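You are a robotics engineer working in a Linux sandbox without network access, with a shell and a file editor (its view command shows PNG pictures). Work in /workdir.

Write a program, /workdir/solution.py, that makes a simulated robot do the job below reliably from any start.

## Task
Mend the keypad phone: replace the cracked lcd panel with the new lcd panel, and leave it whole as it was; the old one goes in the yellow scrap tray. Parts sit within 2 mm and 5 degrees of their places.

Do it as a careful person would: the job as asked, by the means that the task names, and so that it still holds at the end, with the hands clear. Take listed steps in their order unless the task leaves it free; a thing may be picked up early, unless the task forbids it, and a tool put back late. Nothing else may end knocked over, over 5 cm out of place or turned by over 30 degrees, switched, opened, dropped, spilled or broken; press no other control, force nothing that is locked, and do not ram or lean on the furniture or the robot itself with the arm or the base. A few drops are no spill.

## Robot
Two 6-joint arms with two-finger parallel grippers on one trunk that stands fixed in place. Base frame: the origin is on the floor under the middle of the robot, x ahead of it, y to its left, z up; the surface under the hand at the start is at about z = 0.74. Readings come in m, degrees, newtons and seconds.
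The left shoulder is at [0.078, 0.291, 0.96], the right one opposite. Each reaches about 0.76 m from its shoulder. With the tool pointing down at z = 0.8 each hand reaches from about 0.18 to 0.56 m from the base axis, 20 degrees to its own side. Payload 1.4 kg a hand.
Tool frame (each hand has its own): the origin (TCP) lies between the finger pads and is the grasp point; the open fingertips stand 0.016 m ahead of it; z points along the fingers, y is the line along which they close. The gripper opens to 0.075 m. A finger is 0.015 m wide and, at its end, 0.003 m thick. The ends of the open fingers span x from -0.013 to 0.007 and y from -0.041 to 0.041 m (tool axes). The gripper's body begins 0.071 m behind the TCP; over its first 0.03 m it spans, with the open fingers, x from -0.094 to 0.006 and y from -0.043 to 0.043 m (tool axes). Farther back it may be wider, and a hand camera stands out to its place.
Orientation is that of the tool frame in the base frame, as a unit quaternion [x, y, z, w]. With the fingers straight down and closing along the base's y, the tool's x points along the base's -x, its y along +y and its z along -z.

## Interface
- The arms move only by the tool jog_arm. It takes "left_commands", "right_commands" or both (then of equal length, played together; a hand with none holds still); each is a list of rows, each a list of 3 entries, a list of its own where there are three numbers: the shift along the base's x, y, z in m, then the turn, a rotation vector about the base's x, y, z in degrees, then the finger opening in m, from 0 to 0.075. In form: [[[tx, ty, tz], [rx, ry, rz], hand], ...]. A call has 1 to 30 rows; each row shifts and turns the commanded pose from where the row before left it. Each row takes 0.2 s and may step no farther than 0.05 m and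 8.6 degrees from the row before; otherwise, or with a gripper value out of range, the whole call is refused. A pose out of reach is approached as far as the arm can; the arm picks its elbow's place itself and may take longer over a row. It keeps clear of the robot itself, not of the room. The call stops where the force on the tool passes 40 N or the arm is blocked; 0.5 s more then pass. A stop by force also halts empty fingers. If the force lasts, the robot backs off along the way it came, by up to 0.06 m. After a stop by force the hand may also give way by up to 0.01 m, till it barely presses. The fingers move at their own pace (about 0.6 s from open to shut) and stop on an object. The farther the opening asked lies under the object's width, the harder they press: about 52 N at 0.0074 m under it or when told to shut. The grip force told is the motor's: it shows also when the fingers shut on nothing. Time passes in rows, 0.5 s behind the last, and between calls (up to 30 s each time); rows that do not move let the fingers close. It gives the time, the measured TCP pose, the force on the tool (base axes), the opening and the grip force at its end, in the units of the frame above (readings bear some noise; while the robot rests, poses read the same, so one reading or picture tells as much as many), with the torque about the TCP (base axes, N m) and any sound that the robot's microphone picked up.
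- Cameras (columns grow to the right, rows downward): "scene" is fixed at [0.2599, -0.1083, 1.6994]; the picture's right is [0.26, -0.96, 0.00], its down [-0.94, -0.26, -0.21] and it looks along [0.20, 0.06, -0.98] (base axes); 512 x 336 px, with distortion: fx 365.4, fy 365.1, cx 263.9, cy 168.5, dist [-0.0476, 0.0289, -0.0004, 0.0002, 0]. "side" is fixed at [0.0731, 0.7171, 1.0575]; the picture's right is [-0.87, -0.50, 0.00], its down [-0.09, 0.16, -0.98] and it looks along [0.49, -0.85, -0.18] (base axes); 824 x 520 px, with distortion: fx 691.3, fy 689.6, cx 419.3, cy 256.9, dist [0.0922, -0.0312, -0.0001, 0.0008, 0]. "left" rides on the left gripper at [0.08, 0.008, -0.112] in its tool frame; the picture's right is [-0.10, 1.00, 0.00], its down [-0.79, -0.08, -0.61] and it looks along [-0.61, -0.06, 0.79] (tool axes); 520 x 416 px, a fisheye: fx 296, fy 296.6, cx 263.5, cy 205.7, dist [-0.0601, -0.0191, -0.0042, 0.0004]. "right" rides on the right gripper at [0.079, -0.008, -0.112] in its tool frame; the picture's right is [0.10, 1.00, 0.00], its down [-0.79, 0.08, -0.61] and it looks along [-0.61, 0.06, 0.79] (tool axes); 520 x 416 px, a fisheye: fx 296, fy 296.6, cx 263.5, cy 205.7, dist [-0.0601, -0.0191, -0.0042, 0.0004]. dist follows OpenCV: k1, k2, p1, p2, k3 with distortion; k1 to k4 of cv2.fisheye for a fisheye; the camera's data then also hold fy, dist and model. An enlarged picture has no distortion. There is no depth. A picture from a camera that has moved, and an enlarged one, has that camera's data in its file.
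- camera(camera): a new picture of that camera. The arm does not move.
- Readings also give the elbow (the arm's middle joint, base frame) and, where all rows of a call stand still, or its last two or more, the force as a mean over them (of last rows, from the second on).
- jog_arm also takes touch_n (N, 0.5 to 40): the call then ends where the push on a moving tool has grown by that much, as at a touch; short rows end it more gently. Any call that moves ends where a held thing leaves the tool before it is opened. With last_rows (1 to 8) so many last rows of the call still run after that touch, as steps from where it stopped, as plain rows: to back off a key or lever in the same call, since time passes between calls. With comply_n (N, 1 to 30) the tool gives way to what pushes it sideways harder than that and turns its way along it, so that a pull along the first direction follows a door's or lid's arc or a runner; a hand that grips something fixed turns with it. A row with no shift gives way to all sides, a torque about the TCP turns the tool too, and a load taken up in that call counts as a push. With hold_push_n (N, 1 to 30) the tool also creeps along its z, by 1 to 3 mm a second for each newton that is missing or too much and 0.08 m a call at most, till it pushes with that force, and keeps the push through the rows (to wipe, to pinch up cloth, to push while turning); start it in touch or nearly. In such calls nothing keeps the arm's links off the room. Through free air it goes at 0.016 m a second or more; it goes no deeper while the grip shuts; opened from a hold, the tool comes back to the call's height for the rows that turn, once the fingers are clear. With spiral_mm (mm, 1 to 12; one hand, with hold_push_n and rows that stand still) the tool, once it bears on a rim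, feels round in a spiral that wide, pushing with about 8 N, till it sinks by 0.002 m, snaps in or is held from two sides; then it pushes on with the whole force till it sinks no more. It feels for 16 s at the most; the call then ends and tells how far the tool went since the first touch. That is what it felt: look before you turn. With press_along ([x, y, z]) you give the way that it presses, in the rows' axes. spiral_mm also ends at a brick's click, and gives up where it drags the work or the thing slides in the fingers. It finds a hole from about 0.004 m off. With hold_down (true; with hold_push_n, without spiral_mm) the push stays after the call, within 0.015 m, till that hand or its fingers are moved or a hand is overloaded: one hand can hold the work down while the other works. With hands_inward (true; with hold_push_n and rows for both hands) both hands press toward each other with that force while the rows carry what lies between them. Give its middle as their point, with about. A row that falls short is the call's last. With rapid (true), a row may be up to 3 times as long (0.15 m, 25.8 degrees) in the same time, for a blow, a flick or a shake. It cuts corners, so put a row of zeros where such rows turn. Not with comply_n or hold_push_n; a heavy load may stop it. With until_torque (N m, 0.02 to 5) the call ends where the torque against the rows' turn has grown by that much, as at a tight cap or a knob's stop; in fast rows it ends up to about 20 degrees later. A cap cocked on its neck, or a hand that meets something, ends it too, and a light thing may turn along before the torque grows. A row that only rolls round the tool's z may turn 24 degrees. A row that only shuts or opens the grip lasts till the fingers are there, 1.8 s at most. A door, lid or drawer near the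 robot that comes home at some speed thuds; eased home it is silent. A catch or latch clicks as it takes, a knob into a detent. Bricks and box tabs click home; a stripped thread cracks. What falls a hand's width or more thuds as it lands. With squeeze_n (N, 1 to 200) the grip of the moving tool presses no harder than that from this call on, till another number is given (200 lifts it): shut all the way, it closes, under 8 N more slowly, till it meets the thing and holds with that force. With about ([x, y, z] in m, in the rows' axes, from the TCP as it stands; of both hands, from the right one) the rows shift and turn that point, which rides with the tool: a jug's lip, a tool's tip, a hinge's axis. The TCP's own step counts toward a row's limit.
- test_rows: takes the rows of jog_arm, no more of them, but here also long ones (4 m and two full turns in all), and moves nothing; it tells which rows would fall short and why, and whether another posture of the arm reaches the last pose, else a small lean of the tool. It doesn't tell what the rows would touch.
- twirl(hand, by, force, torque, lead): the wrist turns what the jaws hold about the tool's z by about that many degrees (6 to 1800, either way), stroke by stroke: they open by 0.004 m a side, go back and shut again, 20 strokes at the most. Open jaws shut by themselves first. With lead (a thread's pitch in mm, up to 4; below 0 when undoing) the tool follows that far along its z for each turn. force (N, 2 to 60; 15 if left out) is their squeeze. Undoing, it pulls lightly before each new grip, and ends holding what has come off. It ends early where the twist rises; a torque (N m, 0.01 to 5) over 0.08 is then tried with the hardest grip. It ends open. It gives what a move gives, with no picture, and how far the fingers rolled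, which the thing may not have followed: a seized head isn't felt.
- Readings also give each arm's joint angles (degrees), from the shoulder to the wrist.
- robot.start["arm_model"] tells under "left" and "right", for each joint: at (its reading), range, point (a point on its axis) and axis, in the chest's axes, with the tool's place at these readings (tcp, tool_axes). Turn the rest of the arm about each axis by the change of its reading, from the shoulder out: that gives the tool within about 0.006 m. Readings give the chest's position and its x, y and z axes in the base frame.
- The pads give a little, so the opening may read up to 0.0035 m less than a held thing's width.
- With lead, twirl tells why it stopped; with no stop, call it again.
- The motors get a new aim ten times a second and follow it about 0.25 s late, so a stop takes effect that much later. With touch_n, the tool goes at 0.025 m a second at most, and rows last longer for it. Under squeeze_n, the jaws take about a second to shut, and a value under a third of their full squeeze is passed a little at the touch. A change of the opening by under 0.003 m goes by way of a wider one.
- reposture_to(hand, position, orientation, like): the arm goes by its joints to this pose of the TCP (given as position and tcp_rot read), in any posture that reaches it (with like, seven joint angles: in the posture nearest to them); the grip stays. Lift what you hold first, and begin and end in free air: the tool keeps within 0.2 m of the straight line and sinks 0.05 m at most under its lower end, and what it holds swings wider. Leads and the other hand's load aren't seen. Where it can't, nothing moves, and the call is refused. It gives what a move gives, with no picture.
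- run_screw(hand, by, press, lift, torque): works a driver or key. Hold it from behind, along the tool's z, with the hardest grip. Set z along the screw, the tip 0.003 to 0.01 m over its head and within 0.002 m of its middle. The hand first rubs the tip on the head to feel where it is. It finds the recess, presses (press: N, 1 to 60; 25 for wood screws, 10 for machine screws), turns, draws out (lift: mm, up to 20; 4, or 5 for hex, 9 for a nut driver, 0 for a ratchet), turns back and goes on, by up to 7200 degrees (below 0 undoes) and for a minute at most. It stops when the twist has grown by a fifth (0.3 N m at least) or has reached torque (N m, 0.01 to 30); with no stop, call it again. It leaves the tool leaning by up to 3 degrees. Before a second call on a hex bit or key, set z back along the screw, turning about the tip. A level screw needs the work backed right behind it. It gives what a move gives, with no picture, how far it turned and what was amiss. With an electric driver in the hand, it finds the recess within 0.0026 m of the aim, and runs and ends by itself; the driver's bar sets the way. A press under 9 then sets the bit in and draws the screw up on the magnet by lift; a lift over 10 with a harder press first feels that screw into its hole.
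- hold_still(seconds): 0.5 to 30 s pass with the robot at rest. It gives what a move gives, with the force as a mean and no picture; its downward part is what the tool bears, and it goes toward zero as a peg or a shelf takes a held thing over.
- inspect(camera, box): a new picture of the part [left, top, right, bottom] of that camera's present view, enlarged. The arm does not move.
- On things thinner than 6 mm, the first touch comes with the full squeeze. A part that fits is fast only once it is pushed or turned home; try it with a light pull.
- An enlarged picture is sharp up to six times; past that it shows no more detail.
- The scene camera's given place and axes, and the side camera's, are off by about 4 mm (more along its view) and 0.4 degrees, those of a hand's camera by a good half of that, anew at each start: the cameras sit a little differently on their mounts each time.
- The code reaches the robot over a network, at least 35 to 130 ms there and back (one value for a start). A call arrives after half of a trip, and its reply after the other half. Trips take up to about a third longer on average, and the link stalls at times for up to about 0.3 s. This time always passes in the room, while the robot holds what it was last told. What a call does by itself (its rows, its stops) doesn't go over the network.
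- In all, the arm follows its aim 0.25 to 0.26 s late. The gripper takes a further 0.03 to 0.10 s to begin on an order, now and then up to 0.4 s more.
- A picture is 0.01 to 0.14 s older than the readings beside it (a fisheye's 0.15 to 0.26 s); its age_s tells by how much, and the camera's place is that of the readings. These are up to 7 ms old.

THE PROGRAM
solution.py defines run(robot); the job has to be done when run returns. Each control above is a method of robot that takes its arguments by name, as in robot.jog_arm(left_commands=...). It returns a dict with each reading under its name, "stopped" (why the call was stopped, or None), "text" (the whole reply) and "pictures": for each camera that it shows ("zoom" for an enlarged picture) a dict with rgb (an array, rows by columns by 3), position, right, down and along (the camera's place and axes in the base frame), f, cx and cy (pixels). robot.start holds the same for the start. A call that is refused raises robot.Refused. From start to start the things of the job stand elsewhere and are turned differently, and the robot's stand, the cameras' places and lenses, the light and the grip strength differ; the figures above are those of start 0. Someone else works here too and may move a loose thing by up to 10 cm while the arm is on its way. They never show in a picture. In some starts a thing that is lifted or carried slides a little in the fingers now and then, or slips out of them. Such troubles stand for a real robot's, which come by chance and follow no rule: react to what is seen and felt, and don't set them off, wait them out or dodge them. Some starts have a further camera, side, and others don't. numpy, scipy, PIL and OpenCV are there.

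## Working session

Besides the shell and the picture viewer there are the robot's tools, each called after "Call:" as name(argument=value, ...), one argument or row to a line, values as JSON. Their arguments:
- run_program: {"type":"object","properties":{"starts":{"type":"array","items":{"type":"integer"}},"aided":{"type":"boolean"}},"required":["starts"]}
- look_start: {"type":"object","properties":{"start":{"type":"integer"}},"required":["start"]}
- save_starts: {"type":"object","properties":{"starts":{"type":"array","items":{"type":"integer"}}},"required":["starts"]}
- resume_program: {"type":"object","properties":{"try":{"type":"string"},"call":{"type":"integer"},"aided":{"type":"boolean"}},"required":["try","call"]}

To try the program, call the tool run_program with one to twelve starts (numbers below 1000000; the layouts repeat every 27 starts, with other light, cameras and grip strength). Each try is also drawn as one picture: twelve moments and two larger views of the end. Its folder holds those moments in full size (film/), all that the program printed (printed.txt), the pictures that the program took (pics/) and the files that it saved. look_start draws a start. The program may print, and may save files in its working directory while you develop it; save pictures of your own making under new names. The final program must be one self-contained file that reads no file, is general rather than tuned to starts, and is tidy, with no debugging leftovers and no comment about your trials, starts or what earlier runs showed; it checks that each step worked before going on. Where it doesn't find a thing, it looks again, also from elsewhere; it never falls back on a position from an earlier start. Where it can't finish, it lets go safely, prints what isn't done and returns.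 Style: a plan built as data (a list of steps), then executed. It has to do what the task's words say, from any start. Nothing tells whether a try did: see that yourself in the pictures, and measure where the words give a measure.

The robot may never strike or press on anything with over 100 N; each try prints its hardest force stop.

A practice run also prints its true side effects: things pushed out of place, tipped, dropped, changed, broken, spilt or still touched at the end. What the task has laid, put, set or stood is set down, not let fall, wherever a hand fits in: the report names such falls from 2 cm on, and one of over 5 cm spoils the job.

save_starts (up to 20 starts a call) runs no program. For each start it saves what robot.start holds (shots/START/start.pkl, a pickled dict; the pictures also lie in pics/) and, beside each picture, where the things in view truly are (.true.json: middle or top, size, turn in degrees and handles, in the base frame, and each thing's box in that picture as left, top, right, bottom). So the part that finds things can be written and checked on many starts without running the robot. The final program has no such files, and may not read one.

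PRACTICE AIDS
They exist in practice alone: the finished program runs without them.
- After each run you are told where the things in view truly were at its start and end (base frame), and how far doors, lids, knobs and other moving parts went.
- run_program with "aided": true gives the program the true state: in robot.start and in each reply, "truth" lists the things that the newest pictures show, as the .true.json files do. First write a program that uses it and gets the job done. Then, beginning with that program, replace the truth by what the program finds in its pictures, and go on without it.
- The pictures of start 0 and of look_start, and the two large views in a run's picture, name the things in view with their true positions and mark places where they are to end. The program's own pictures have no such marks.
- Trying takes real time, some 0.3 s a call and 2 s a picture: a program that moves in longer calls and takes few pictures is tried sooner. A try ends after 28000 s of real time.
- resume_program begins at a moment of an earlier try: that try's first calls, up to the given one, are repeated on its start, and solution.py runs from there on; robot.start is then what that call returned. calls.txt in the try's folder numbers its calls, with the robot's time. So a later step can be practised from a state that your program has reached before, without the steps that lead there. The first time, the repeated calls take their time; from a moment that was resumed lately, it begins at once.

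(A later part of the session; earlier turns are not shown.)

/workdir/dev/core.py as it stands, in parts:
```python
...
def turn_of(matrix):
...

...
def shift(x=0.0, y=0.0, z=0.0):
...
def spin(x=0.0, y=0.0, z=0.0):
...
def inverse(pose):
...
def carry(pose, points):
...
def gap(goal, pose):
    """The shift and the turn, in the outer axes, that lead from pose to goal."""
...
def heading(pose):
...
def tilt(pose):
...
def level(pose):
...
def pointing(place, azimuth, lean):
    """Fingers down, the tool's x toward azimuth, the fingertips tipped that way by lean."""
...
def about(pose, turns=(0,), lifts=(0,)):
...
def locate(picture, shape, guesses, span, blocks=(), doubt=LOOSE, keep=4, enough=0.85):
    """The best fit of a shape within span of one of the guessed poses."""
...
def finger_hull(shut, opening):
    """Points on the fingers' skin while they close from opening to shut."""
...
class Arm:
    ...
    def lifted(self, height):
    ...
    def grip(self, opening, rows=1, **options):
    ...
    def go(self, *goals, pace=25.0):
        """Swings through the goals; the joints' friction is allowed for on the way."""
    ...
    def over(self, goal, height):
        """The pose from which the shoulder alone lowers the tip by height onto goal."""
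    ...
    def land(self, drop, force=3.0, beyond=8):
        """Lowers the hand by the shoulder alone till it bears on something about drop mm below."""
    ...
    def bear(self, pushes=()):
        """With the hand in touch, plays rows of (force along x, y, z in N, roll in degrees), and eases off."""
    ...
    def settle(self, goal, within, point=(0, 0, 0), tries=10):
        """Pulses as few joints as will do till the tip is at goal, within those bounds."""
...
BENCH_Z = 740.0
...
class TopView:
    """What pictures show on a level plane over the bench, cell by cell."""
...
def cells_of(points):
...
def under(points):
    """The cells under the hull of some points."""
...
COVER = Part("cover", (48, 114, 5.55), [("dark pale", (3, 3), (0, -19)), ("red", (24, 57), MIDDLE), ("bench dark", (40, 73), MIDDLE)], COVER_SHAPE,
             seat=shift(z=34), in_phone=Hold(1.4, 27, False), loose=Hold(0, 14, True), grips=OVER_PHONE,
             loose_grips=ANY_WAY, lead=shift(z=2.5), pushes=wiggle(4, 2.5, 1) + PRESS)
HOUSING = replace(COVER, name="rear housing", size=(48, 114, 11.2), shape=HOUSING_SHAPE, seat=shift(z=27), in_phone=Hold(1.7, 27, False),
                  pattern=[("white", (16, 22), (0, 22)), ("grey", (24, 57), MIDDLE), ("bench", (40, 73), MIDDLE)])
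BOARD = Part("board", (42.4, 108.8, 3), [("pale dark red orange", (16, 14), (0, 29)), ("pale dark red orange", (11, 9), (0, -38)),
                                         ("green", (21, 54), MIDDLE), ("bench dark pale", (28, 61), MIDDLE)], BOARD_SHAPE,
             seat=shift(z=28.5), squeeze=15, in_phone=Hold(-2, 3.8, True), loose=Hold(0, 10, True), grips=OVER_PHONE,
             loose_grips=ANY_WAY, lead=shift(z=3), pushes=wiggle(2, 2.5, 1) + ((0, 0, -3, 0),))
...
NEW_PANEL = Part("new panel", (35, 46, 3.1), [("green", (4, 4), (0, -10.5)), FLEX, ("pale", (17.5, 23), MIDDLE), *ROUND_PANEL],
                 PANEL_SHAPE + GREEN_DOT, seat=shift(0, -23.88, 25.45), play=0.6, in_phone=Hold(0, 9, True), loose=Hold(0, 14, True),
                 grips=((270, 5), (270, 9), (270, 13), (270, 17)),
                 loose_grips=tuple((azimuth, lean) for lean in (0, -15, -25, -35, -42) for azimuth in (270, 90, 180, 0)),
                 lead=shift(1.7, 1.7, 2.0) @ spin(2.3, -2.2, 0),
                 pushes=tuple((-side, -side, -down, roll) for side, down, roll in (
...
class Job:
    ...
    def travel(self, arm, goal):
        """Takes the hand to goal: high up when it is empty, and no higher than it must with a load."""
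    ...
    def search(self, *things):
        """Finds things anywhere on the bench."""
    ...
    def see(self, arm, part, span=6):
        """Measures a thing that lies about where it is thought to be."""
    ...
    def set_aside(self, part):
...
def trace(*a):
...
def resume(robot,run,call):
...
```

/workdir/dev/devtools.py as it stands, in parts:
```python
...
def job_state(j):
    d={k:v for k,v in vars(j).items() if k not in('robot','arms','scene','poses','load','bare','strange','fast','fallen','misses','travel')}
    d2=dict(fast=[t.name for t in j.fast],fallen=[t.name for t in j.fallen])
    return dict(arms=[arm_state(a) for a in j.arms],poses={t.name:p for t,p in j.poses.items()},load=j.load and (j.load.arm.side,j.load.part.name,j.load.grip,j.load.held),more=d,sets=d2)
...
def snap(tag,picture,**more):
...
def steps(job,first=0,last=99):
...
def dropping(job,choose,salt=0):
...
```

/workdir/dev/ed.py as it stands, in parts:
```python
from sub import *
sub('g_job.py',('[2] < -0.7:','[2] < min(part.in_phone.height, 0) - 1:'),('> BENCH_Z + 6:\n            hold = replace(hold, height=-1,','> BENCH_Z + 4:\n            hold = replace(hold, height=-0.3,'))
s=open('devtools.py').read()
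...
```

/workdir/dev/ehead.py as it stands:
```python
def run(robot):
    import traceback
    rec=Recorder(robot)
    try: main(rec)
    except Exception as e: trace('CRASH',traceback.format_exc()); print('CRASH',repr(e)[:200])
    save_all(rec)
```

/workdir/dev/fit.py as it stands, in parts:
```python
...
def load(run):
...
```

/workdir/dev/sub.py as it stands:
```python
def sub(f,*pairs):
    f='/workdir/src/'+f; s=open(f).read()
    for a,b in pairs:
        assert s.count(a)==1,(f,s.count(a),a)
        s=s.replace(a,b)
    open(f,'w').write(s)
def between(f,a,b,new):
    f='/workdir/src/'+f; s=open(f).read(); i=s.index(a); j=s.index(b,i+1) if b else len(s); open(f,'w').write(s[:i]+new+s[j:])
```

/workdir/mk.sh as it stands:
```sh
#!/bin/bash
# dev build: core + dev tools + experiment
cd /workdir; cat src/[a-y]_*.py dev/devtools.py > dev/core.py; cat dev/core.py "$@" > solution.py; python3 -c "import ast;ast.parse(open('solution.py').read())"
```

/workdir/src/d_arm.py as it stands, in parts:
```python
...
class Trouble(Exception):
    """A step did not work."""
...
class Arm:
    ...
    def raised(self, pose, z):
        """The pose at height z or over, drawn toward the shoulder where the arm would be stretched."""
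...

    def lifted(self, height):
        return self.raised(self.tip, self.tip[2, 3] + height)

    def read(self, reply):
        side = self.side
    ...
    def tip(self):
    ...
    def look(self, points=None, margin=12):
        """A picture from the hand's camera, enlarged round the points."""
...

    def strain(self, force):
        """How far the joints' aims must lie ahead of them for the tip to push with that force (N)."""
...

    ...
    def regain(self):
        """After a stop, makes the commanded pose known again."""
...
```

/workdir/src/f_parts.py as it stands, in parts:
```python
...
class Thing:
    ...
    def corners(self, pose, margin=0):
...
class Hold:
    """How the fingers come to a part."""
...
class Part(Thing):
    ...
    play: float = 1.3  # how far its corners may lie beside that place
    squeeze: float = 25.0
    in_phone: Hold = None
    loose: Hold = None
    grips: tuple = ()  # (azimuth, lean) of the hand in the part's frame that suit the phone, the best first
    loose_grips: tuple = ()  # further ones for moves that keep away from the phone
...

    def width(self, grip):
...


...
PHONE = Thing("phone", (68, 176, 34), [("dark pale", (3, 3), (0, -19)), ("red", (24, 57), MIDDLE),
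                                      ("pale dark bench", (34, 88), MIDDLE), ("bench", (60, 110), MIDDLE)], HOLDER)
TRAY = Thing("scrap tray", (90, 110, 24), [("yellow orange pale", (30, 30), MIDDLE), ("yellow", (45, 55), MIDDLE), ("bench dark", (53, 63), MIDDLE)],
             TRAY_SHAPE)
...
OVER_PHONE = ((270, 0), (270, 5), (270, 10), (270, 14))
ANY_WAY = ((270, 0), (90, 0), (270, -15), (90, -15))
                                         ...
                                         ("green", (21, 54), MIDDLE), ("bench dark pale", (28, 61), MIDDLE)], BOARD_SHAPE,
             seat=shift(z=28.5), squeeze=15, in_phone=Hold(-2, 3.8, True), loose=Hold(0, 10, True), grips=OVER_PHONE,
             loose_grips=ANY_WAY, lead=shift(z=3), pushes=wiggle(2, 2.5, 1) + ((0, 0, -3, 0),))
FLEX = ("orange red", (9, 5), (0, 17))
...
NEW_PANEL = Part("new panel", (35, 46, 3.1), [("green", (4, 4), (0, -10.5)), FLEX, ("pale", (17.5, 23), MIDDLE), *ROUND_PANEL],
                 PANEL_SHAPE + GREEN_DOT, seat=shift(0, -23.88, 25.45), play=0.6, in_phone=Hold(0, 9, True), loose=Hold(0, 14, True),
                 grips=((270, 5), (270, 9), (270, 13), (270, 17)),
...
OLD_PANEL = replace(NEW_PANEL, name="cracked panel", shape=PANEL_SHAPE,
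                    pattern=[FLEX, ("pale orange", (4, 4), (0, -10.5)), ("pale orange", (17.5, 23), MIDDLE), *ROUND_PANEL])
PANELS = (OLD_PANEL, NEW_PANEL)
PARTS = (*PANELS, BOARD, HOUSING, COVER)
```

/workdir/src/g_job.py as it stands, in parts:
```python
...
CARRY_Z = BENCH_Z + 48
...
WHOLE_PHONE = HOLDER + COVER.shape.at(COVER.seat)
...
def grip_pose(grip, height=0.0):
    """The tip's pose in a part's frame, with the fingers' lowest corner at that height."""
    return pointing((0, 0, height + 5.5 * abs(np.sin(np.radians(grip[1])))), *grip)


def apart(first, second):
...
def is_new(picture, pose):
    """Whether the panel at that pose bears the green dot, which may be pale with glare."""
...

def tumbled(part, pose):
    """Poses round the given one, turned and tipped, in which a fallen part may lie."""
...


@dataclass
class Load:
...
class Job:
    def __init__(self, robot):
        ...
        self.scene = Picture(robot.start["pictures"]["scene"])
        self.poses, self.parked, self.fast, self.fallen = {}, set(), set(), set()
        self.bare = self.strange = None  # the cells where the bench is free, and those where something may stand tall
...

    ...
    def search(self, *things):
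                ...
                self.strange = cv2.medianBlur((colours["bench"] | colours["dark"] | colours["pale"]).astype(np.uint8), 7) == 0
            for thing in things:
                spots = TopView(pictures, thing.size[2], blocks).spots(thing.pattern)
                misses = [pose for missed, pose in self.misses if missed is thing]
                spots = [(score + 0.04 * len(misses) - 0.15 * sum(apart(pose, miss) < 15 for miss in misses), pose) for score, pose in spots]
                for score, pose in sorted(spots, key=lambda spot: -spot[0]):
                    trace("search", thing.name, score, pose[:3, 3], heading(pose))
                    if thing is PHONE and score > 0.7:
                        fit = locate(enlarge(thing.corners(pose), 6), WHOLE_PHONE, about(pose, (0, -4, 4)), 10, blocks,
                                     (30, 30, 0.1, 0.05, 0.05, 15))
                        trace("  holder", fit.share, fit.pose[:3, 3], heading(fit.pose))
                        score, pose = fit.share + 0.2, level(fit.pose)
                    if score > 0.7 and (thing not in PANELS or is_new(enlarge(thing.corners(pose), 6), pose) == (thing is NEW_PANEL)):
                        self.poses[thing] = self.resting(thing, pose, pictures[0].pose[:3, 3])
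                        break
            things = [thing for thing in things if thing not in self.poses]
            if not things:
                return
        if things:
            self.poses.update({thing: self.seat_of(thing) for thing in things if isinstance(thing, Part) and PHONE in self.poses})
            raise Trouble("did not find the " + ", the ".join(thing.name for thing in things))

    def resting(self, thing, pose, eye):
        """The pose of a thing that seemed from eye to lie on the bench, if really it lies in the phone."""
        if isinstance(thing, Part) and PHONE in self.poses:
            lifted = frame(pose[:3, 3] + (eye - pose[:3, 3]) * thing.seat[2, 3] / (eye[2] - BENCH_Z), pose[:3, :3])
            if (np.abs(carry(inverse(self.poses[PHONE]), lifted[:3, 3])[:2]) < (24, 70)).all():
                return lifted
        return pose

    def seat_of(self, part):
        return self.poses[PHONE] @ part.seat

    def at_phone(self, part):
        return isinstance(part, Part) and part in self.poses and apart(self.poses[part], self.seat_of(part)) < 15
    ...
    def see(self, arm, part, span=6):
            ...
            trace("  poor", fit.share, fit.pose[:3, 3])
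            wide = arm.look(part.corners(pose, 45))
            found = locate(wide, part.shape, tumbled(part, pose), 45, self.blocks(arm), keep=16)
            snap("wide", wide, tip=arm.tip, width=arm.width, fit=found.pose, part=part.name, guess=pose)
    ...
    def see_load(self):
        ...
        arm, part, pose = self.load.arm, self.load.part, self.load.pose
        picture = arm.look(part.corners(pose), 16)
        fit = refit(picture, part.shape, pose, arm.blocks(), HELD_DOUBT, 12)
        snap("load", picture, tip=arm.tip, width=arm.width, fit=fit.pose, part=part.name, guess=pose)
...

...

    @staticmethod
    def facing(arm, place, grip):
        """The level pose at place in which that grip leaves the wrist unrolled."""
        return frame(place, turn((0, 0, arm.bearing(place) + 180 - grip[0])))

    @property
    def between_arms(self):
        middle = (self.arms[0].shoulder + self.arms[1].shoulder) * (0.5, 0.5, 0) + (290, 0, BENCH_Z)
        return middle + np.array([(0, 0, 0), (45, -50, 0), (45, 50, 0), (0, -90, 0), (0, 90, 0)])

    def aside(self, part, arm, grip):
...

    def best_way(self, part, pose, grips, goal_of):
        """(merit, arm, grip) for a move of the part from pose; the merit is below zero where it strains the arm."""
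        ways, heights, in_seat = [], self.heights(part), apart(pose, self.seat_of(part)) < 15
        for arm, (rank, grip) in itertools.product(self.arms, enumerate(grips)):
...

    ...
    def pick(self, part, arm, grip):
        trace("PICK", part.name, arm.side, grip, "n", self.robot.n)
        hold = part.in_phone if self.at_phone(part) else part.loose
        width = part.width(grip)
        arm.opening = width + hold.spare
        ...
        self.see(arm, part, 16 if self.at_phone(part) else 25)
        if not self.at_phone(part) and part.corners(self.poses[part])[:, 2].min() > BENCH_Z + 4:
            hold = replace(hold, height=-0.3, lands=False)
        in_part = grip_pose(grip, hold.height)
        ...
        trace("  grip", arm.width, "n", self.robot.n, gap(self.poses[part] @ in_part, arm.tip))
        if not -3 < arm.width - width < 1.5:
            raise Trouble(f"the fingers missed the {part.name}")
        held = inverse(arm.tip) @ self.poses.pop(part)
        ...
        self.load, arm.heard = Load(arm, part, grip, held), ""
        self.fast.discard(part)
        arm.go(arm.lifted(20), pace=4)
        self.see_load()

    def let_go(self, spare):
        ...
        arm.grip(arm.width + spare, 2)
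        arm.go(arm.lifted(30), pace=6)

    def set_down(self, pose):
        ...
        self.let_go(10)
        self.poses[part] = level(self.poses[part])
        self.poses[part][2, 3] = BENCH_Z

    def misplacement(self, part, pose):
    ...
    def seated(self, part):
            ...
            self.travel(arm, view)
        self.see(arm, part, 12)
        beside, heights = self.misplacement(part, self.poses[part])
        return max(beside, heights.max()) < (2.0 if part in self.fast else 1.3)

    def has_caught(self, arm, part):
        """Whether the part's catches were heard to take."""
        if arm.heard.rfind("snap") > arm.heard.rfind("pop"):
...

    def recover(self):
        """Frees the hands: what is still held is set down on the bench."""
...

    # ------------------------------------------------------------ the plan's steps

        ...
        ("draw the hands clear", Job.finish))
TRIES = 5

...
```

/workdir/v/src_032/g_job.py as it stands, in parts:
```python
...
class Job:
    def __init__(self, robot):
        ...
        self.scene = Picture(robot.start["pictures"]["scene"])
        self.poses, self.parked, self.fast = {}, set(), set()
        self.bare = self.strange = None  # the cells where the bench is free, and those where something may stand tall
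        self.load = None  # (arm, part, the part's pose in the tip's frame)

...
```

```bash
cd /workdir; python3 - <<'X'
import sys; sys.path.insert(0,'dev')
from sub import *
sub('g_job.py',('''    """The tip's pose in a part's frame, with the fingers' lowest corner at that height."""
    return pointing((0, 0, height + 5.5 * abs(np.sin(np.radians(grip[1])))), *grip)''',
'''    """The tip's pose in a part's frame, with the fingers' lowest corner at that height."""
    azimuth, lean, along = (*grip, 0)[:3]
    return pointing((0, along, height + 5.5 * abs(np.sin(np.radians(lean)))), azimuth, lean)'''))
X
cat > dev/e14.py <<'X'
def main(robot):
    job=resume(robot,'036_start9',148); arm=job.arms[0]; home=job.poses[BOARD].copy()
    for lean,off,sq in ((5,0,15),(5,15,15),(5,28,15),(0,35,15),(10,-8,15),(10,-15,15),(10,0,30),(7,0,15),(7,15,15),(5,28,30),(5,15,30),(14,0,30)):
        BOARD.squeeze=sq; trace('#### TEST',lean,off,sq)
        try:
            job.pick(BOARD,arm,(270,lean,off))
            arm.go(shift(-20,20,0)@arm.tip,arm.tip); robot.hold_still(seconds=4); job.see_load()
        except Trouble as t: trace('TROUBLE',t)
        try:
            if job.load:
                job.load.held=inverse(grip_pose((270,lean,off))); arm.go(shift(z=10)@job.load.tip_for(home),pace=5); arm.land(10,beyond=20); arm.bear(); job.let_go(10); job.poses[BOARD]=home.copy()
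        except Trouble as t: trace('TROUBLE',t); job.recover()
X
./mk.sh dev/ehead.py dev/e14.py
```

```text
(no output)
```

Call:
resume_program(
  try="036_start9",
  call=148,
)

```text
start 9: the program ran to its end; ended at 580 s after 216 calls; force stops 0; side effects: none; picture: runs/037_start9/film.png
truly, at the start (base frame, m): new lcd panel middle [0.455, -0.026, 0.742], turned -98.0 degrees; front housing middle [0.53, 0.042, 0.768], turned -90.0 degrees; rear housing middle [0.53, 0.042, 0.772], turned -90.0 degrees; red back cover middle [0.53, 0.042, 0.777], turned -90.0 degrees; scrap tray top [0.337, -0.03, 0.744], turned -74.0 degrees; yellow scrap tray middle [0.337, -0.03, 0.752], turned -74.0 degrees; purple cell middle [0.455, -0.283, 0.772], turned 98.0 degrees; purple cell middle [0.455, -0.333, 0.772], turned 145.0 degrees; purple cell middle [0.505, -0.283, 0.772], turned -90.0 degrees; purple cell middle [0.505, -0.333, 0.772], turned -43.0 degrees; purple cell middle [0.455, -0.383, 0.772], turned -168.0 degrees
truly, at the end (base frame, m): new lcd panel middle [0.53, 0.018, 0.767], turned -90.0 degrees; green main board middle [0.448, 0.086, 0.741], turned -90.0 degrees; tiny loudspeaker middle [0.448, 0.048, 0.743], turned -90.0 degrees; camera module middle [0.448, 0.067, 0.744], turned -90.0 degrees; white flat battery middle [0.377, 0.144, 0.749], turned -90.0 degrees; front housing middle [0.53, 0.042, 0.768], turned -90.0 degrees; rear housing middle [0.377, 0.124, 0.745], turned -90.0 degrees; red back cover middle [0.308, 0.161, 0.743], turned -90.0 degrees; cracked lcd panel middle [0.332, -0.019, 0.746], turned 130.0 degrees; scrap tray top [0.337, -0.03, 0.744], turned -74.0 degrees; yellow scrap tray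 middle [0.337, -0.03, 0.752], turned -74.0 degrees; leaflet middle [0.735, -0.055, 0.873], turned -76.0 degrees; purple cell middle [0.455, -0.433, 0.772], turned -121.0 degrees; purple cell middle [0.455, -0.383, 0.772], turned -168.0 degrees; purple cell middle [0.455, -0.333, 0.772], turned 145.0 degrees; purple cell middle [0.505, -0.433, 0.772], turned 51.0 degrees
```

```bash
cd /workdir; grep -a "####\|  load\|TROUBLE\|  grip" runs/037_start9/trace.txt | sed 's/moved \[[^]]*\]//; s/  load board//' | cut -c1-90 | awk '/####/{printf "\n"} {printf "%s |", $0}' | sed 's/  */ /g' | cut -c1-260
```

```text
#### TEST 5 0 15 | grip 41.5 n 156 [-0.88 0.16 0.46 -0.11 -0.40 -0.01] | 0.85 117 w 41.5 held [-0.04 -0.38 1.56 -4.98 -0.43 0.17] | 0.83 114 w 41.5 held [-0.06 -0.40 1.60 -5.03 -0.47 0.14] |
#### TEST 5 15 15 | grip 41.0 n 175 [-3.92 -0.60 0.24 0.74 -0.38 0.02] | 0.86 128 w 41.0 held [ -0.09 16.85 2.15 -18.93 -0.88 0.00] | 0.76 113 w 41.0 held [ -0.00 16.76 2.95 -22.10 0.18 0.69] |
#### TEST 5 28 15 | grip 41.3 n 193 [-2.74 1.26 0.94 -0.61 0.08 -0.02] | 0.77 120 w 41.3 held [ -0.06 28.82 1.86 -16.43 0.16 0.58] | 0.77 119 w 41.3 held [ -0.03 28.73 2.14 -17.65 -0.06 0.65] |
#### TEST 0 35 15 | grip 41.1 n 211 [-1.16 1.77 0.76 -0.51 -0.16 0.23] | 0.76 119 w 41.1 held [ -0.10 34.45 1.36 -10.83 -0.13 0.14] | 0.68 106 w 40.9 held [ -0.07 34.35 1.72 -12.06 -0.45 0.36] |TROUBLE the left arm was stopped: stopped in row 8 (left hand): th
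#### TEST 10 -8 15 | grip 41.3 n 235 [ 1.81 0.66 0.45 -0.81 -0.40 -0.12] | 0.77 101 w 41.3 held [ 0.03 -7.30 1.71 -8.93 0.17 0.11] | 0.78 102 w 41.3 held [ 0.05 -7.30 1.79 -8.98 0.14 0.07] |
#### TEST 10 -15 15 | grip 41.2 n 255 [-1.57 0.85 0.69 -0.05 -0.27 0.02] | 0.78 100 w 41.2 held [ -0.06 -14.62 1.87 -10.18 -0.30 -0.19] | 0.8 103 w 41.2 held [ -0.05 -14.67 2.05 -10.28 -0.33 -0.22] |
#### TEST 10 0 30 | grip 40.8 n 273 [-2.40 1.68 0.60 -0.88 -0.35 0.23] | 0.75 99 w 40.8 held [-0.03 -0.92 2.36 -9.66 0.01 0.52] | 0.76 97 w 40.8 held [ 0.02 -0.90 2.39 -9.71 -0.01 0.48] |
#### TEST 7 0 15 | grip 41.1 n 291 [-1.80 -0.60 0.79 -0.35 -0.06 -0.05] | 0.54 68 w 41.1 held [-0.20 0.20 4.89 -7.00 -1.48 -1.06] |TROUBLE the board does not sit right in the fingers |
#### TEST 7 15 15 | grip 41.5 n 308 [-1.98 3.04 0.81 0.12 0.16 0.29] | 0.81 121 w 41.5 held [ -0.10 14.24 1.96 -20.58 -1.02 -0.13] | 0.76 113 w 41.5 held [ -0.03 14.16 2.60 -22.86 -0.04 0.56] |
#### TEST 5 28 30 | grip 40.6 n 326 [-1.05 0.62 0.75 -0.44 -0.11 0.18] | 0.9 128 w 40.6 held [-0.11 28.26 0.43 -5.14 -0.76 0.46] | 0.87 125 w 40.6 held [-0.11 28.24 0.40 -5.17 -0.74 0.48] |
#### TEST 5 15 30 | grip 36.9 n 346 [-1.14 1.32 0.04 -0.32 -0.36 0.18] |TROUBLE the fingers missed the board |
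#### TEST 14 0 30 | grip 40.8 n 354 [ 1.52 3.98 0.15 0.98 -0.26 0.02] | 0.77 105 w 40.8 held [ -0.04 -1.10 2.45 -15.01 0.18 -0.13] | 0.79 107 w 40.8 held [ -0.09 -1.07 2.47 -15.05 0.06 -0.15] |
```

```bash
cd /workdir; cat > dev/e15.py <<'X'
def drag(job,part,arm,az,way,deep):
    trace('#### DRAG',part.name,way,deep)
    arm.opening=14; grip=(az,0,5)
    job.travel(arm,shift(z=35)@job.poses[part]@grip_pose(grip)); job.see(arm,part,25); before=job.poses[part]
    top=job.poses[part]@grip_pose(grip,part.size[2])
    arm.go(shift(z=14)@top,pace=10); arm.settle(arm.over(top,6),(3,3,2,1.5,1.5,5)); arm.land(6,beyond=12); t0=arm.tip
    arm.go(shift(z=-deep)@arm.tip,shift(*way,-deep)@arm.tip,pace=5); t1=arm.tip
    trace('  tip moved',gap(t1,t0),'F',arm.force)
    arm.go(arm.lifted(40),pace=6)
    job.poses[part]=shift(*way)@before; job.see(arm,part,30); trace('  PART MOVED',gap(job.poses[part],before))
def main(robot):
    job=resume(robot,'036_start9',13); L,R=job.arms
    for way,deep in (((-30,0),15),((30,0),8)):
        try: drag(job,NEW_PANEL,R,90,way,deep)
        except Trouble as t: trace('TROUBLE',t); job.recover(); job.search(NEW_PANEL)
    for part in (COVER,HOUSING,BOARD):
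        try:
            job.set_aside(part)
            for way,deep in (((0,-25),15),((0,25),8),((20,0),15),((-20,0),8)): drag(job,part,L,270,way,deep)
        except Trouble as t: trace('TROUBLE',t); job.recover()
X
./mk.sh dev/ehead.py dev/e15.py
```

```text
(no output)
```

Call:
resume_program(
  try="036_start9",
  call=13,
)

```text
start 9: the program ran to its end; ended at 259 s after 143 calls; force stops 0; side effects: none; picture: runs/038_start9/film.png
truly, at the start (base frame, m): new lcd panel middle [0.455, -0.026, 0.742], turned -98.0 degrees; front housing middle [0.53, 0.042, 0.768], turned -90.0 degrees; rear housing middle [0.53, 0.042, 0.772], turned -90.0 degrees; red back cover middle [0.53, 0.042, 0.777], turned -90.0 degrees; scrap tray top [0.337, -0.03, 0.744], turned -74.0 degrees; yellow scrap tray middle [0.337, -0.03, 0.752], turned -74.0 degrees; purple cell middle [0.455, -0.283, 0.772], turned 98.0 degrees; purple cell middle [0.455, -0.333, 0.772], turned 145.0 degrees; purple cell middle [0.505, -0.283, 0.772], turned -90.0 degrees; purple cell middle [0.505, -0.333, 0.772], turned -43.0 degrees; purple cell middle [0.455, -0.383, 0.772], turned -168.0 degrees
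truly, at the end (base frame, m): new lcd panel middle [0.458, -0.024, 0.742], turned -99.0 degrees; green main board middle [0.53, 0.042, 0.771], turned -90.0 degrees; tiny loudspeaker middle [0.53, 0.004, 0.772], turned -90.0 degrees; white flat battery middle [0.405, -0.155, 0.748], turned -116.0 degrees; front housing middle [0.53, 0.042, 0.768], turned -90.0 degrees; rear housing middle [0.396, -0.172, 0.745], turned -116.0 degrees; red back cover middle [0.381, 0.248, 0.743], turned -89.0 degrees; scrap tray top [0.337, -0.03, 0.744], turned -74.0 degrees; yellow scrap tray middle [0.337, -0.03, 0.752], turned -74.0 degrees; purple cell middle [0.455, -0.283, 0.772], turned 98.0 degrees; purple cell middle [0.505, -0.283, 0.772], turned -90.0 degrees; purple cell middle [0.455, -0.333, 0.772], turned 145.0 degrees; purple cell middle [0.505, -0.333, 0.772], turned -43.0 degrees; purple cell middle [0.455, -0.383, 0.772], turned -168.0 degrees; purple cell middle [0.505, -0.383, 0.772], turned 4.0 degrees; purple cell middle [0.455, -0.433, 0.772], turned -121.0 degrees
CRASH Trouble('the left arm was stopped: row 1 (row 1: joint 6 at its end (1 is at the shoulder); short by 0.018 m and 2.0 degrees)')
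```

```bash
cd /workdir; grep -a "####\|PART MOVED\|TROUBLE\|tip moved\|   land\|PICK\|SET DOWN\|direct\|relay" runs/038_start9/trace.txt | cut -c1-170; tail -15 runs/038_start9/trace.txt | cut -c1-200
```

```text
#### DRAG new panel (-30, 0) 15
   land 6 6 sank 4.79 ahead [ 0.08  2.45 -0.02 -0.02  0.06 -0.29] lag 1.32 push 0.98 F [-2.90 -1.80  3.90]
  tip moved [-5.20  3.56  0.75  1.96 -4.40  0.74] F [ 2.60 -0.50  3.50]
  PART MOVED [-1.41  2.26 -0.95 -1.46 -0.96 -0.56]
#### DRAG new panel (30, 0) 8
   land 6 6 sank 6.41 ahead [-0.09  2.32 -0.03  0.07 -0.02 -0.50] lag 1.39 push 0.97 F [-1.00 -1.50  3.40]
  tip moved [14.33  0.70  0.79 -0.05  2.84  1.07] F [-3.20 -0.90  3.00]
  PART MOVED [ 2.87 -0.12  2.31  1.23  0.21 -0.44]
direct 1.85 left (270, 10)
PICK cover left (270, 10) n 48
SET DOWN cover [378.00 256.00 740.00] n 60
   land 7.66 7.66 sank 8.98 ahead [ 0.16  1.65 -0.02  0.08  0.03  0.09] lag 1.33 push 0.65 F [-0.80 -0.40  3.00]
   land 7.66 11.66 sank 10.36 ahead [0.08 2.11 0.01 0.18 0.03 0.09] lag 1.33 push 0.65 F [-2.40 -0.50  6.80]
#### DRAG cover (0, -25) 15
   land 6 6 sank 3.8 ahead [ 0.13  2.35 -0.01  0.10  0.01 -0.01] lag 1.31 push 0.66 F [-3.00  1.70  7.60]
  tip moved [ 0.65 -4.15 -0.06  2.95  0.69  1.06] F [-2.60  5.40 14.70]
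  PART MOVED [-0.12 -1.34  0.10 -0.00 -1.38 -0.24]
#### DRAG cover (0, 25) 8
   land 6 6 sank 5.42 ahead [-0.05  2.14  0.00  0.01  0.07 -0.01] lag 1.44 push 0.65 F [-3.70  0.90  5.70]
  tip moved [ 1.46  7.51  0.59 -4.38 -0.47 -0.80] F [-1.80 -1.70  3.80]
  PART MOVED [ 0.12  0.34 -1.16  0.65 -0.49 -0.00]
#### DRAG cover (20, 0) 15
   land 6 6 sank 4.34 ahead [ 0.18  2.37 -0.01  0.07  0.01  0.02] lag 1.44 push 0.66 F [-3.20  1.40  5.70]
  tip moved [ 1.23 -0.77 -0.10 -0.52  4.25 -0.07] F [-5.00  2.20 11.20]
  PART MOVED [-1.16 -1.09 -0.21  0.15  0.09 -0.30]
#### DRAG cover (-20, 0) 8
   land 6 6 sank 5.55 ahead [ 0.16  2.16  0.00  0.09  0.04 -0.00] lag 1.47 push 0.66 F [-3.20  0.20  5.70]
  tip moved [-0.40 -0.80  0.76 -0.09 -3.75  0.13] F [ 0.40 -0.30  3.10]
  PART MOVED [ 0.22 -0.96 -0.35  0.25 -0.19 -0.04]
direct 0.16 left (270, 14)
PICK rear housing left (270, 14) n 106
SET DOWN rear housing [ 384.00 -162.00  740.00] n 119
   land 10.41 10.41 sank 8.6 ahead [ 0.01  2.24  1.11 -0.50  0.18  0.00] lag 1.45 push 1.2 F [-4.10  4.00  3.80]
#### DRAG rear housing (0, -25) 15
   land 6 6 sank 11.27 ahead [ 0.09  1.75  0.62  0.16  0.08 -0.30] lag 1.49 push 1.18 F [-3.10  5.00  2.40]
   land 6 10 sank 11.6 ahead [-0.01  1.95  0.98  0.01  0.09 -0.31] lag 1.49 push 1.18 F [-0.70  2.50  3.40]
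   land 6 14 sank 11.85 ahead [ 0.01  1.90  1.88 -0.51  0.10 -0.30] lag 1.49 push 1.18 F [-0.70  1.80  4.00]
   land 6 18 sank 12.01 ahead [-0.01  2.20  2.09 -0.59  0.11 -0.31] lag 1.49 push 1.18 F [ 1.80 -1.00  6.40]
  tip moved [ -5.53 -16.62  -4.60  -0.73  -1.22  -1.54] F [-1.00  1.40  3.30]
  PART MOVED [-1.41 -2.06 -1.72  0.40 -1.07 -0.18]
#### DRAG rear housing (0, 25) 8
   land 6 6 sank 17.95 ahead [-0.00  1.41  0.01  0.49  0.12 -0.41] lag 1.56 push 1.18 F [ 3.90 -3.10  4.00]
   land 6 10 sank 18.25 ahead [-0.02  1.34  0.93  0.00  0.10 -0.39] lag 1.56 push 1.18 F [ 2.80 -2.70  6.00]
   land 6 14 sank 18.47 ahead [-0.01  0.61  3.21 -1.19  0.12 -0.31] lag 1.56 push 1.18 F [-3.50  3.40  3.40]
   land 6 18 sank 18.85 ahead [-0.07  1.10  2.99 -1.11  0.10 -0.40] lag 1.56 push 1.18 F [-3.30  3.60  4.10]
TROUBLE the left hand found nothing to bear on
    except Trouble as t: trace('TROUBLE',t); job.recover()
    try: main(rec)
         ~~~~^^^^^
  File "solution.py", line 1516, in main
    except Trouble as t: trace('TROUBLE',t); job.recover()
                                             ~~~~~~~~~~~^^
  File "solution.py", line 1314, in recover
    arm.go(arm.raised(arm.tip, CARRY_Z), pace=8)
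    ~~~~~~^^^^^^^^^^^^^^^^^^^^^^^^^^^^^^^^^^^^^^
  File "solution.py", line 590, in go
    self.play([*aims, aims[-1], path[-1] + self.bias])
    ~~~~~~~~~^^^^^^^^^^^^^^^^^^^^^^^^^^^^^^^^^^^^^^^^^
  File "solution.py", line 559, in play
    raise Trouble(f"the {self.side} arm was stopped: {stopped}")
<run_path>.Trouble: the left arm was stopped: row 1 (row 1: joint 6 at its end (1 is at the shoulder); short by 0.018 m and 2.0 degrees)
```

```bash
cd /workdir; cat > dev/e15.py <<'X'
def drag(job,part,arm,az,way,deep,lean=0):
    trace('#### DRAG',part.name,way,deep,lean)
    arm.opening=14; grip=(az,lean,5)
    job.travel(arm,shift(z=35)@job.poses[part]@grip_pose(grip)); job.see(arm,part,25); before=job.poses[part]
    top=job.poses[part]@grip_pose(grip,part.size[2])
    arm.go(shift(z=14)@top,pace=10); arm.settle(arm.over(top,6),(3,3,2,1.5,1.5,5)); arm.land(6,beyond=12); t0=arm.tip
    job.see(arm,part); rel=inverse(arm.tip)@job.poses[part]
    for k in (0.4,0.7,1):
        b,l=arm.bias,arm.lag
        arm.go(shift(way[0]*k,way[1]*k,-deep)@t0,pace=5); arm.bias,arm.lag=b,l
        job.see(arm,part,20)
        trace('  tip moved',gap(arm.tip,t0),'F',arm.force,'slid',(inverse(arm.tip)@job.poses[part]-rel)[:3,3])
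    arm.go(arm.lifted(40),pace=6)
    job.see(arm,part,30); trace('  PART MOVED',gap(job.poses[part],before))
def main(robot):
    job=resume(robot,'036_start9',148); L,R=job.arms
    for part,way,deep,lean in ((BOARD,(0,-60),6,0),(BOARD,(0,60),6,0),(HOUSING,(0,60),6,0),(HOUSING,(0,-60),10,0),(COVER,(0,60),6,0),(COVER,(0,-60),6,0),(COVER,(-50,0),8,0)):
        try: drag(job,part,L,270,way,deep,lean)
        except Trouble as t: trace('TROUBLE',t); job.recover()
X
./mk.sh dev/ehead.py dev/e15.py
```

```text
(no output)
```

Call:
resume_program(
  try="036_start9",
  call=148,
)

```text
start 9: the program ran to its end; ended at 376 s after 104 calls; force stops 0; side effects: none; picture: runs/039_start9/film.png
truly, at the start (base frame, m): new lcd panel middle [0.455, -0.026, 0.742], turned -98.0 degrees; front housing middle [0.53, 0.042, 0.768], turned -90.0 degrees; rear housing middle [0.53, 0.042, 0.772], turned -90.0 degrees; red back cover middle [0.53, 0.042, 0.777], turned -90.0 degrees; scrap tray top [0.337, -0.03, 0.744], turned -74.0 degrees; yellow scrap tray middle [0.337, -0.03, 0.752], turned -74.0 degrees; purple cell middle [0.455, -0.283, 0.772], turned 98.0 degrees; purple cell middle [0.455, -0.333, 0.772], turned 145.0 degrees; purple cell middle [0.505, -0.283, 0.772], turned -90.0 degrees; purple cell middle [0.505, -0.333, 0.772], turned -43.0 degrees; purple cell middle [0.455, -0.383, 0.772], turned -168.0 degrees
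truly, at the end (base frame, m): new lcd panel middle [0.53, 0.018, 0.767], turned -90.0 degrees; green main board middle [0.45, 0.054, 0.741], turned -91.0 degrees; tiny loudspeaker middle [0.449, 0.016, 0.743], turned -91.0 degrees; camera module middle [0.449, 0.035, 0.744], turned -91.0 degrees; white flat battery middle [0.378, 0.146, 0.749], turned -90.0 degrees; front housing middle [0.53, 0.042, 0.768], turned -90.0 degrees; rear housing middle [0.378, 0.127, 0.745], turned -90.0 degrees; red back cover middle [0.308, 0.16, 0.743], turned -90.0 degrees; cracked lcd panel middle [0.332, -0.019, 0.746], turned 130.0 degrees; scrap tray top [0.337, -0.03, 0.744], turned -74.0 degrees; yellow scrap tray middle [0.337, -0.03, 0.752], turned -74.0 degrees; purple cell middle [0.455, -0.433, 0.772], turned -121.0 degrees; purple cell middle [0.455, -0.383, 0.772], turned -168.0 degrees; purple cell middle [0.455, -0.333, 0.772], turned 145.0 degrees; purple cell middle [0.505, -0.433, 0.772], turned 51.0 degrees; purple cell middle [0.455, -0.283, 0.772], turned 98.0 degrees
```

```bash
cd /workdir; grep -a "####\|PART MOVED\|TROUBLE\|tip moved" runs/039_start9/trace.txt | cut -c1-170
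```

```text
#### DRAG board (0, -60) 6 0
  tip moved [  2.40 -15.49   1.10   0.83  -0.05   0.48] F [-1.80  2.70  1.30] slid [-11.43   2.54   0.25]
  tip moved [  4.29 -37.43   1.61   0.53  -0.64  -1.38] F [0.50 0.70 2.20] slid [-13.18   6.07  -0.26]
  tip moved [  2.34 -52.62   1.89   0.62  -0.29  -3.02] F [ 0.40  0.80 -0.20] slid [-13.12   6.32  -0.28]
  PART MOVED [ -3.54 -39.07   1.49  -0.50   1.29  -1.20]
#### DRAG board (0, 60) 6 0
  tip moved [ 4.82 14.72  1.09 -1.77 -1.10  0.09] F [-0.70 -0.20  1.50] slid [10.85  2.76  1.27]
  tip moved [ 6.67 32.51  0.74 -1.63 -1.43 -0.11] F [ 1.70 -0.50  0.70] slid [26.50  4.06  1.96]
  tip moved [ 5.60 52.71  0.27 -1.20 -1.30  0.06] F [-0.20  0.70  0.70] slid [44.40  2.36  1.33]
  PART MOVED [ 0.41  5.91 -1.11  0.72  0.34 -0.28]
#### DRAG rear housing (0, 60) 6 0
  tip moved [ 5.43 15.08  0.52 -2.04 -1.04 -0.28] F [ 0.20 -1.30  1.10] slid [11.30  3.95  0.56]
  tip moved [ 6.29 30.15  0.37 -2.54 -1.13 -0.30] F [-0.30 -2.50  1.50] slid [23.79  5.02  1.30]
  tip moved [ 3.87 51.26 -0.18 -2.14 -0.97 -0.19] F [-0.50  0.10  0.80] slid [41.86  2.81  1.90]
  PART MOVED [ 1.48  8.41 -1.22  0.36  0.88  0.17]
#### DRAG rear housing (0, -60) 10 0
  tip moved [  6.14 -13.52   0.20   1.44  -0.75   1.16] F [-0.30  2.90  7.80] slid [-9.89  6.53 -0.05]
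  tip moved [ 10.89 -38.50   0.60   0.31  -1.91  -1.17] F [0.70 1.70 4.50] slid [-32.09  11.97  -0.34]
  tip moved [  6.58 -56.22   0.93   0.11  -1.55  -3.41] F [1.60 1.50 3.90] slid [-48.28  10.10  -0.48]
  PART MOVED [-0.09 -6.24  0.77 -0.66  0.04 -0.28]
#### DRAG cover (0, 60) 6 0
  tip moved [ 3.68  8.15 -0.17 -3.72 -0.56 -0.96] F [-0.80 -1.80  1.60] slid [5.19 2.78 1.35]
  tip moved [ 4.57 33.23 -0.55 -2.36 -0.94 -0.50] F [-0.50 -0.80  1.10] slid [27.06  2.95  1.68]
  tip moved [ 6.01 46.01 -0.77 -3.42 -1.01 -0.82] F [ 1.00 -1.90  3.30] slid [38.77  3.50  2.99]
  PART MOVED [ 0.91  5.27 -1.29  0.95  0.84  0.16]
#### DRAG cover (0, -60) 6 0
  tip moved [  4.22 -16.40   0.86   1.18  -0.71   0.91] F [1.00 2.20 4.20] slid [-13.06   4.60   0.43]
  tip moved [  7.33 -37.25   0.97   0.48  -1.42  -1.10] F [-0.20  4.30  7.70] slid [-31.28   8.52   0.72]
  tip moved [  4.03 -57.93   1.24   0.30  -0.86  -4.31] F [0.70 0.60 2.70] slid [-49.67   8.82   0.73]
  PART MOVED [ 0.24 -5.75  0.71 -0.50  0.74 -0.03]
#### DRAG cover (-50, 0) 8 0
  tip moved [-0.92 -1.90  0.39 -0.58 -3.53  1.37] F [0.00 2.10 6.00] slid [-0.39  0.31  0.12]
  tip moved [-10.54  -4.05   0.57  -1.21  -4.68   1.98] F [1.40 1.50 5.90] slid [-2.45 -6.57  0.77]
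  tip moved [-28.47  -6.48  -0.17  -1.42  -3.98   1.53] F [0.20 0.80 3.60] slid [ -4.71 -24.58   0.63]
  PART MOVED [-1.67 -0.46 -0.01  0.26 -1.59  0.15]
```

```bash
cd /workdir; rm -rf v/src_036; cp -r src v/src_036; python3 - <<'X'
import sys; sys.path.insert(0,'dev')
from sub import *
sub('f_parts.py',
('''    squeeze: float = 25.0
''','''    squeeze: float = 25.0
    give: float = 0.4  # how much less than its width the opening reads
'''),
('''    grips: tuple = ()  # (azimuth, lean) of the hand in the part's frame that suit the phone, the best first''',
 '''    grips: tuple = ()  # (azimuth, lean, y) of the hand in the part's frame that suit the phone, the best first'''),
('''             seat=shift(z=28.5), squeeze=15, in_phone=Hold(-2, 3.8, True), loose=Hold(0, 10, True), grips=OVER_PHONE,
             loose_grips=ANY_WAY, lead''',
'''             seat=shift(z=28.5), squeeze=22, give=1.4, in_phone=Hold(-2, 3.3, True), loose=Hold(0, 10, True),
             grips=((270, 0, -2), (270, 5, -5), (270, 10, -8), (270, 14, -8)), loose_grips=ANY_WAY, lead'''),
('play=0.6, in_phone','play=0.6, give=1.0, in_phone'))
sub('d_arm.py',
('''    def lifted(self, height):
        return self.raised(self.tip, self.tip[2, 3] + height)

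''',''),
('''    def strain(self, force):''','''    def rise(self, height, pace=4.0):
        goal = self.raised(self.tip, self.tip[2, 3] + height)
        for _ in range(3):
            self.go(goal, pace=pace)
            if self.tip[2, 3] > goal[2, 3] - 0.35 * height:
                return

    def strain(self, force):'''))
between('g_job.py','def tumbled(','@dataclass','''def on_bench(pose):
    return shift(z=BENCH_Z - pose[2, 3]) @ level(pose)


def tumbled(part, pose):
    """Poses round the given one, turned, tipped and raised, in which a fallen part may lie."""
    tips = [spin(*angles) for angles in ((0, 0), (0, 12), (0, -12), (0, 28), (0, -28), (10, 0), (-10, 0))]
    return [guess @ shift(z=-part.corners(tip)[:, 2].min()) @ tip for guess in about(on_bench(pose), (0, -8, 8, -16, 16), (0, 9, 19, 29)) for tip in tips]


''')
between('g_job.py','''            for thing in things:
                spots = TopView''','    def seat_of','''            for thing in things:
                self.pick_out(thing, TopView(pictures, thing.size[2], blocks).spots(thing.pattern), enlarge, blocks)
            things = [thing for thing in things if thing not in self.poses]
            if not things:
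                return
        if things:
            self.poses.update({thing: self.seat_of(thing) for thing in things if isinstance(thing, Part) and PHONE in self.poses})
            raise Trouble("did not find the " + ", the ".join(thing.name for thing in things))

    def pick_out(self, thing, spots, enlarge, blocks):
        """Of the spots where its colours show, takes the one that has the thing's outline too."""
        misses = [pose for missed, pose in self.misses if missed is thing]
        best = 0.7 - 0.03 * len(misses)
        for score, pose in spots:
            trace("search", thing.name, score, pose[:3, 3], heading(pose))
            if score < 0.4 or best > 0.8:
                return
            if thing is not TRAY:
                picture = enlarge(thing.corners(pose), 10)
                shape, doubt = (WHOLE_PHONE, (30, 30, 0.1, 0.05, 0.05, 15)) if thing is PHONE else (thing.shape, (30, 30, 15, 10, 10, 15))
                fit = locate(picture, shape, about(pose, (0, -6, 6, -13, 13, -20, 20)), 14, blocks, doubt, keep=6)
                snap("found", picture, fit=fit.pose, guess=pose, **({} if thing is PHONE else dict(part=thing.name)))
                trace("  outline", fit.share, fit.pose[:3, 3], heading(fit.pose), tilt(fit.pose))
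                score, pose = (score + fit.share) / 2, level(fit.pose)
                if pose[2, 3] < BENCH_Z + 16:
                    sight = picture.pose[:3, 3] - pose[:3, 3]
                    pose = shift(*sight * (BENCH_Z - pose[2, 3]) / sight[2]) @ pose
                score *= thing not in PANELS or is_new(picture, fit.pose) == (thing is NEW_PANEL)
            score -= 0.1 * sum(apart(pose, miss) < 15 for miss in misses)
            if score > best:
                best, self.poses[thing] = score, pose

''')
sub('g_job.py',
('self.poses, self.parked, self.fast, self.fallen = {}, set(), set(), set()',
 '''self.poses, self.parked, self.fast = {}, set(), set()
        self.astray = set()  # parts that fell or that the fingers missed'''),
('''            wide = arm.look(part.corners(pose, 45))
            found = locate(wide, part.shape, tumbled(part, pose), 45,''','''            wide = arm.look(part.corners(pose, 30))
            found = locate(wide, part.shape, tumbled(part, pose), 30,'''),
('''        ways, heights, in_seat = [], self.heights(part), apart(pose, self.seat_of(part)) < 15''',
 '''        ways, heights, in_seat = [], self.heights(part), apart(pose, self.seat_of(part)) < 15 and part not in self.astray'''),
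('''        hold = part.in_phone if self.at_phone(part) else part.loose
''','''        hold = part.in_phone if self.at_phone(part) and part not in self.astray else part.loose
'''),
('''        if not self.at_phone(part) and part.corners(self.poses[part])[:, 2].min() > BENCH_Z + 4:
''','''        if hold is part.loose and carry(self.poses[part] @ grip_pose((grip[0], 0)), [(0, -width / 2, 0), (0, width / 2, 0)])[:, 2].min() > BENCH_Z + 4:
'''),
('''        if not -3 < arm.width - width < 1.5:
''','''        if not -2 < arm.width + part.give - width < 1.1:
            self.astray.add(part)
'''),
('''        self.fast.discard(part)
        arm.go(arm.lifted(20), pace=4)
''','''        self.fast.discard(part)
        self.astray.discard(part)
        arm.rise(20)
'''),
('arm.go(arm.lifted(30), pace=6)','arm.rise(30, 6)'),
('''        self.poses[part] = level(self.poses[part])
        self.poses[part][2, 3] = BENCH_Z
''','''        self.poses[part] = on_bench(self.poses[part])
'''),
('''        picture = arm.look(part.corners(pose), 16)
''','''        if arm.width < part.width(self.load.grip) - 5:
            raise Trouble(f"the {part.name} has left the fingers")
        picture = arm.look(part.corners(pose), 16)
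'''))
between('g_job.py','''    @staticmethod
    def crowding''','    def best_way','''    @staticmethod
    def clash(tip, shut, opening, heights):
        """How deep the fingers at that pose would go into things while they close from opening to shut."""
        hull = carry(tip, finger_hull(shut, opening))
        return max(0, (BENCH_Z + heights[cells_of(hull)] - hull[:, 2])[heights[cells_of(hull)] > 0].max(initial=0) - 2)

    def crowding(self, part, pose, grip, heights):
        return self.clash(pose @ grip_pose(grip), part.width(grip), part.width(grip) + part.loose.spare, heights)

''')
between('g_job.py','    def recover(self):',"    # ------------------------------------------------------------ the plan's steps",'''    # ------------------------------------------------------------ after a mishap

    def free_hands(self):
        """What is still held is set down on the bench, and the hands come up."""
        if any(arm.stopped for arm in self.arms):
            for arm in self.arms:
                arm.regain()
        if self.load:
            arm, part = self.load.arm, self.load.part
            self.astray.add(part)
            arm.grip(0)
            if arm.width > part.width(self.load.grip) - 5:
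                arm.rise(12)
                self.set_down(self.aside(part, arm, self.load.grip))
            self.load = None
        for arm in self.arms:
            if arm.side not in self.parked:
                arm.grip(min(max(arm.width + 8, 40), 75))
                arm.go(arm.raised(arm.tip, CARRY_Z), pace=8)

    def shove(self, part):
        """Pushes a part that the fingers cannot get round along the bench, to where it lies freer."""
        pose, heights, plans = on_bench(self.poses[part]), self.heights(part), []
        for arm, side, roll in itertools.product(self.arms, (0, 90, 180, 270), (0, -90, 90)):
            start = pose @ spin(z=side) @ shift(x=-part.width((side + 90, 0)) / 2 - 14) @ grip_pose((roll, 0))
            merit = self.room(arm, start, heights) - self.clash(start, 0, 12, heights)
            for skew in (0, -25, 25):
                way = (pose @ spin(z=side + skew))[:3, 0]
                clutter = sum(np.minimum(heights[under(part.corners(shift(*way * far) @ pose, 8))], 16).mean() for far in (25, 50))
                plans.append((merit - 3 * clutter, arm, start, way))
        merit, arm, start, way = max(plans, key=lambda plan: plan[0])
        trace("SHOVE", part.name, merit, arm.side, (inverse(pose) @ start)[:3, 3], heading(inverse(pose) @ start), way, "n", self.robot.n)
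        start, arm.opening = inverse(pose) @ start, 10
        self.travel(arm, shift(z=40) @ pose @ start)
        self.see(arm, part, 16)
        start = on_bench(self.poses.pop(part)) @ start
        arm.go(shift(z=20) @ start, pace=10)
        arm.settle(arm.over(start, 12), (2.5, 2.5, 3, 2, 2, 5))
        arm.land(12, 1.5, beyond=12)
        arm.go(shift(z=-4) @ arm.tip, shift(*way * 62 - (0, 0, 4)) @ arm.tip, pace=4)
        arm.go(shift(*(0, 0, 15) - way * 10) @ arm.tip, pace=4)

    def tidy(self, part):
        """Sees to it that a part lies in its seat, or flat on the bench with room for the fingers."""
        def best_way():
            return self.best_way(part, self.poses[part], part.grips + part.loose_grips, lambda *_: self.poses[part])

        for _ in range(4):
            self.search(part)
            if part is OLD_PANEL and self.scrapped(part):
                return
            _, arm, grip = best_way()
            arm.opening = 75
            self.travel(arm, shift(z=45) @ level(self.poses[part]) @ grip_pose(grip))
            self.see(arm, part, 20)
            pose, (merit, arm, grip) = self.poses[part], best_way()
            crowding = self.crowding(part, pose, grip, self.heights(part))
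            flat = tilt(pose) < 4 and pose[2, 3] < BENCH_Z + 4
            trace("TIDY", part.name, carry(inverse(self.poses[PHONE]), pose[:3, 3]), turn_of(pose), "merit", merit, arm.side, grip, "crowding", crowding, "n", self.robot.n)
            if self.at_phone(part) and self.is_down(part) or flat and crowding < 1:
                return
            if crowding < 1 or part.corners(pose)[:, 2].min() > BENCH_Z + 5:
                self.pick(part, arm, grip)
                return self.set_down(self.aside(part, arm, grip))
            self.shove(part)
        self.search(part)

    def recover(self):
        self.free_hands()
        for part in PARTS:
            if part in self.astray:
                self.tidy(part)
                self.astray.discard(part)

''')
sub('g_job.py',
('''        self.see(arm, part, 12)
        beside, heights = self.misplacement(part, self.poses[part])
        return max''','''        self.see(arm, part, 12)
        return self.is_down(part)

    def is_down(self, part):
        beside, heights = self.misplacement(part, self.poses[part])
        return max'''),
('TRIES = 5','TRIES = 7'))
X
sed -i "s/'fast','fallen','misses'/'fast','astray','misses'/; s/fallen=\[t.name for t in j.fallen\]/astray=[t.name for t in j.astray]/" dev/devtools.py
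cat > dev/e16.py <<'X'
def main(robot):
    job=robot.job=Job(robot); dropping(job,lambda part,n,rng: rng.uniform(0.1,0.7) if n==1 else None)
    steps(job,0,5)
X
./mk.sh dev/ehead.py dev/e16.py; grep -n "lifted\|fallen\|resting" src/*.py
```

```text
src/g_job.py:43:    """Poses round the given one, turned, tipped and raised, in which a fallen part may lie."""
```

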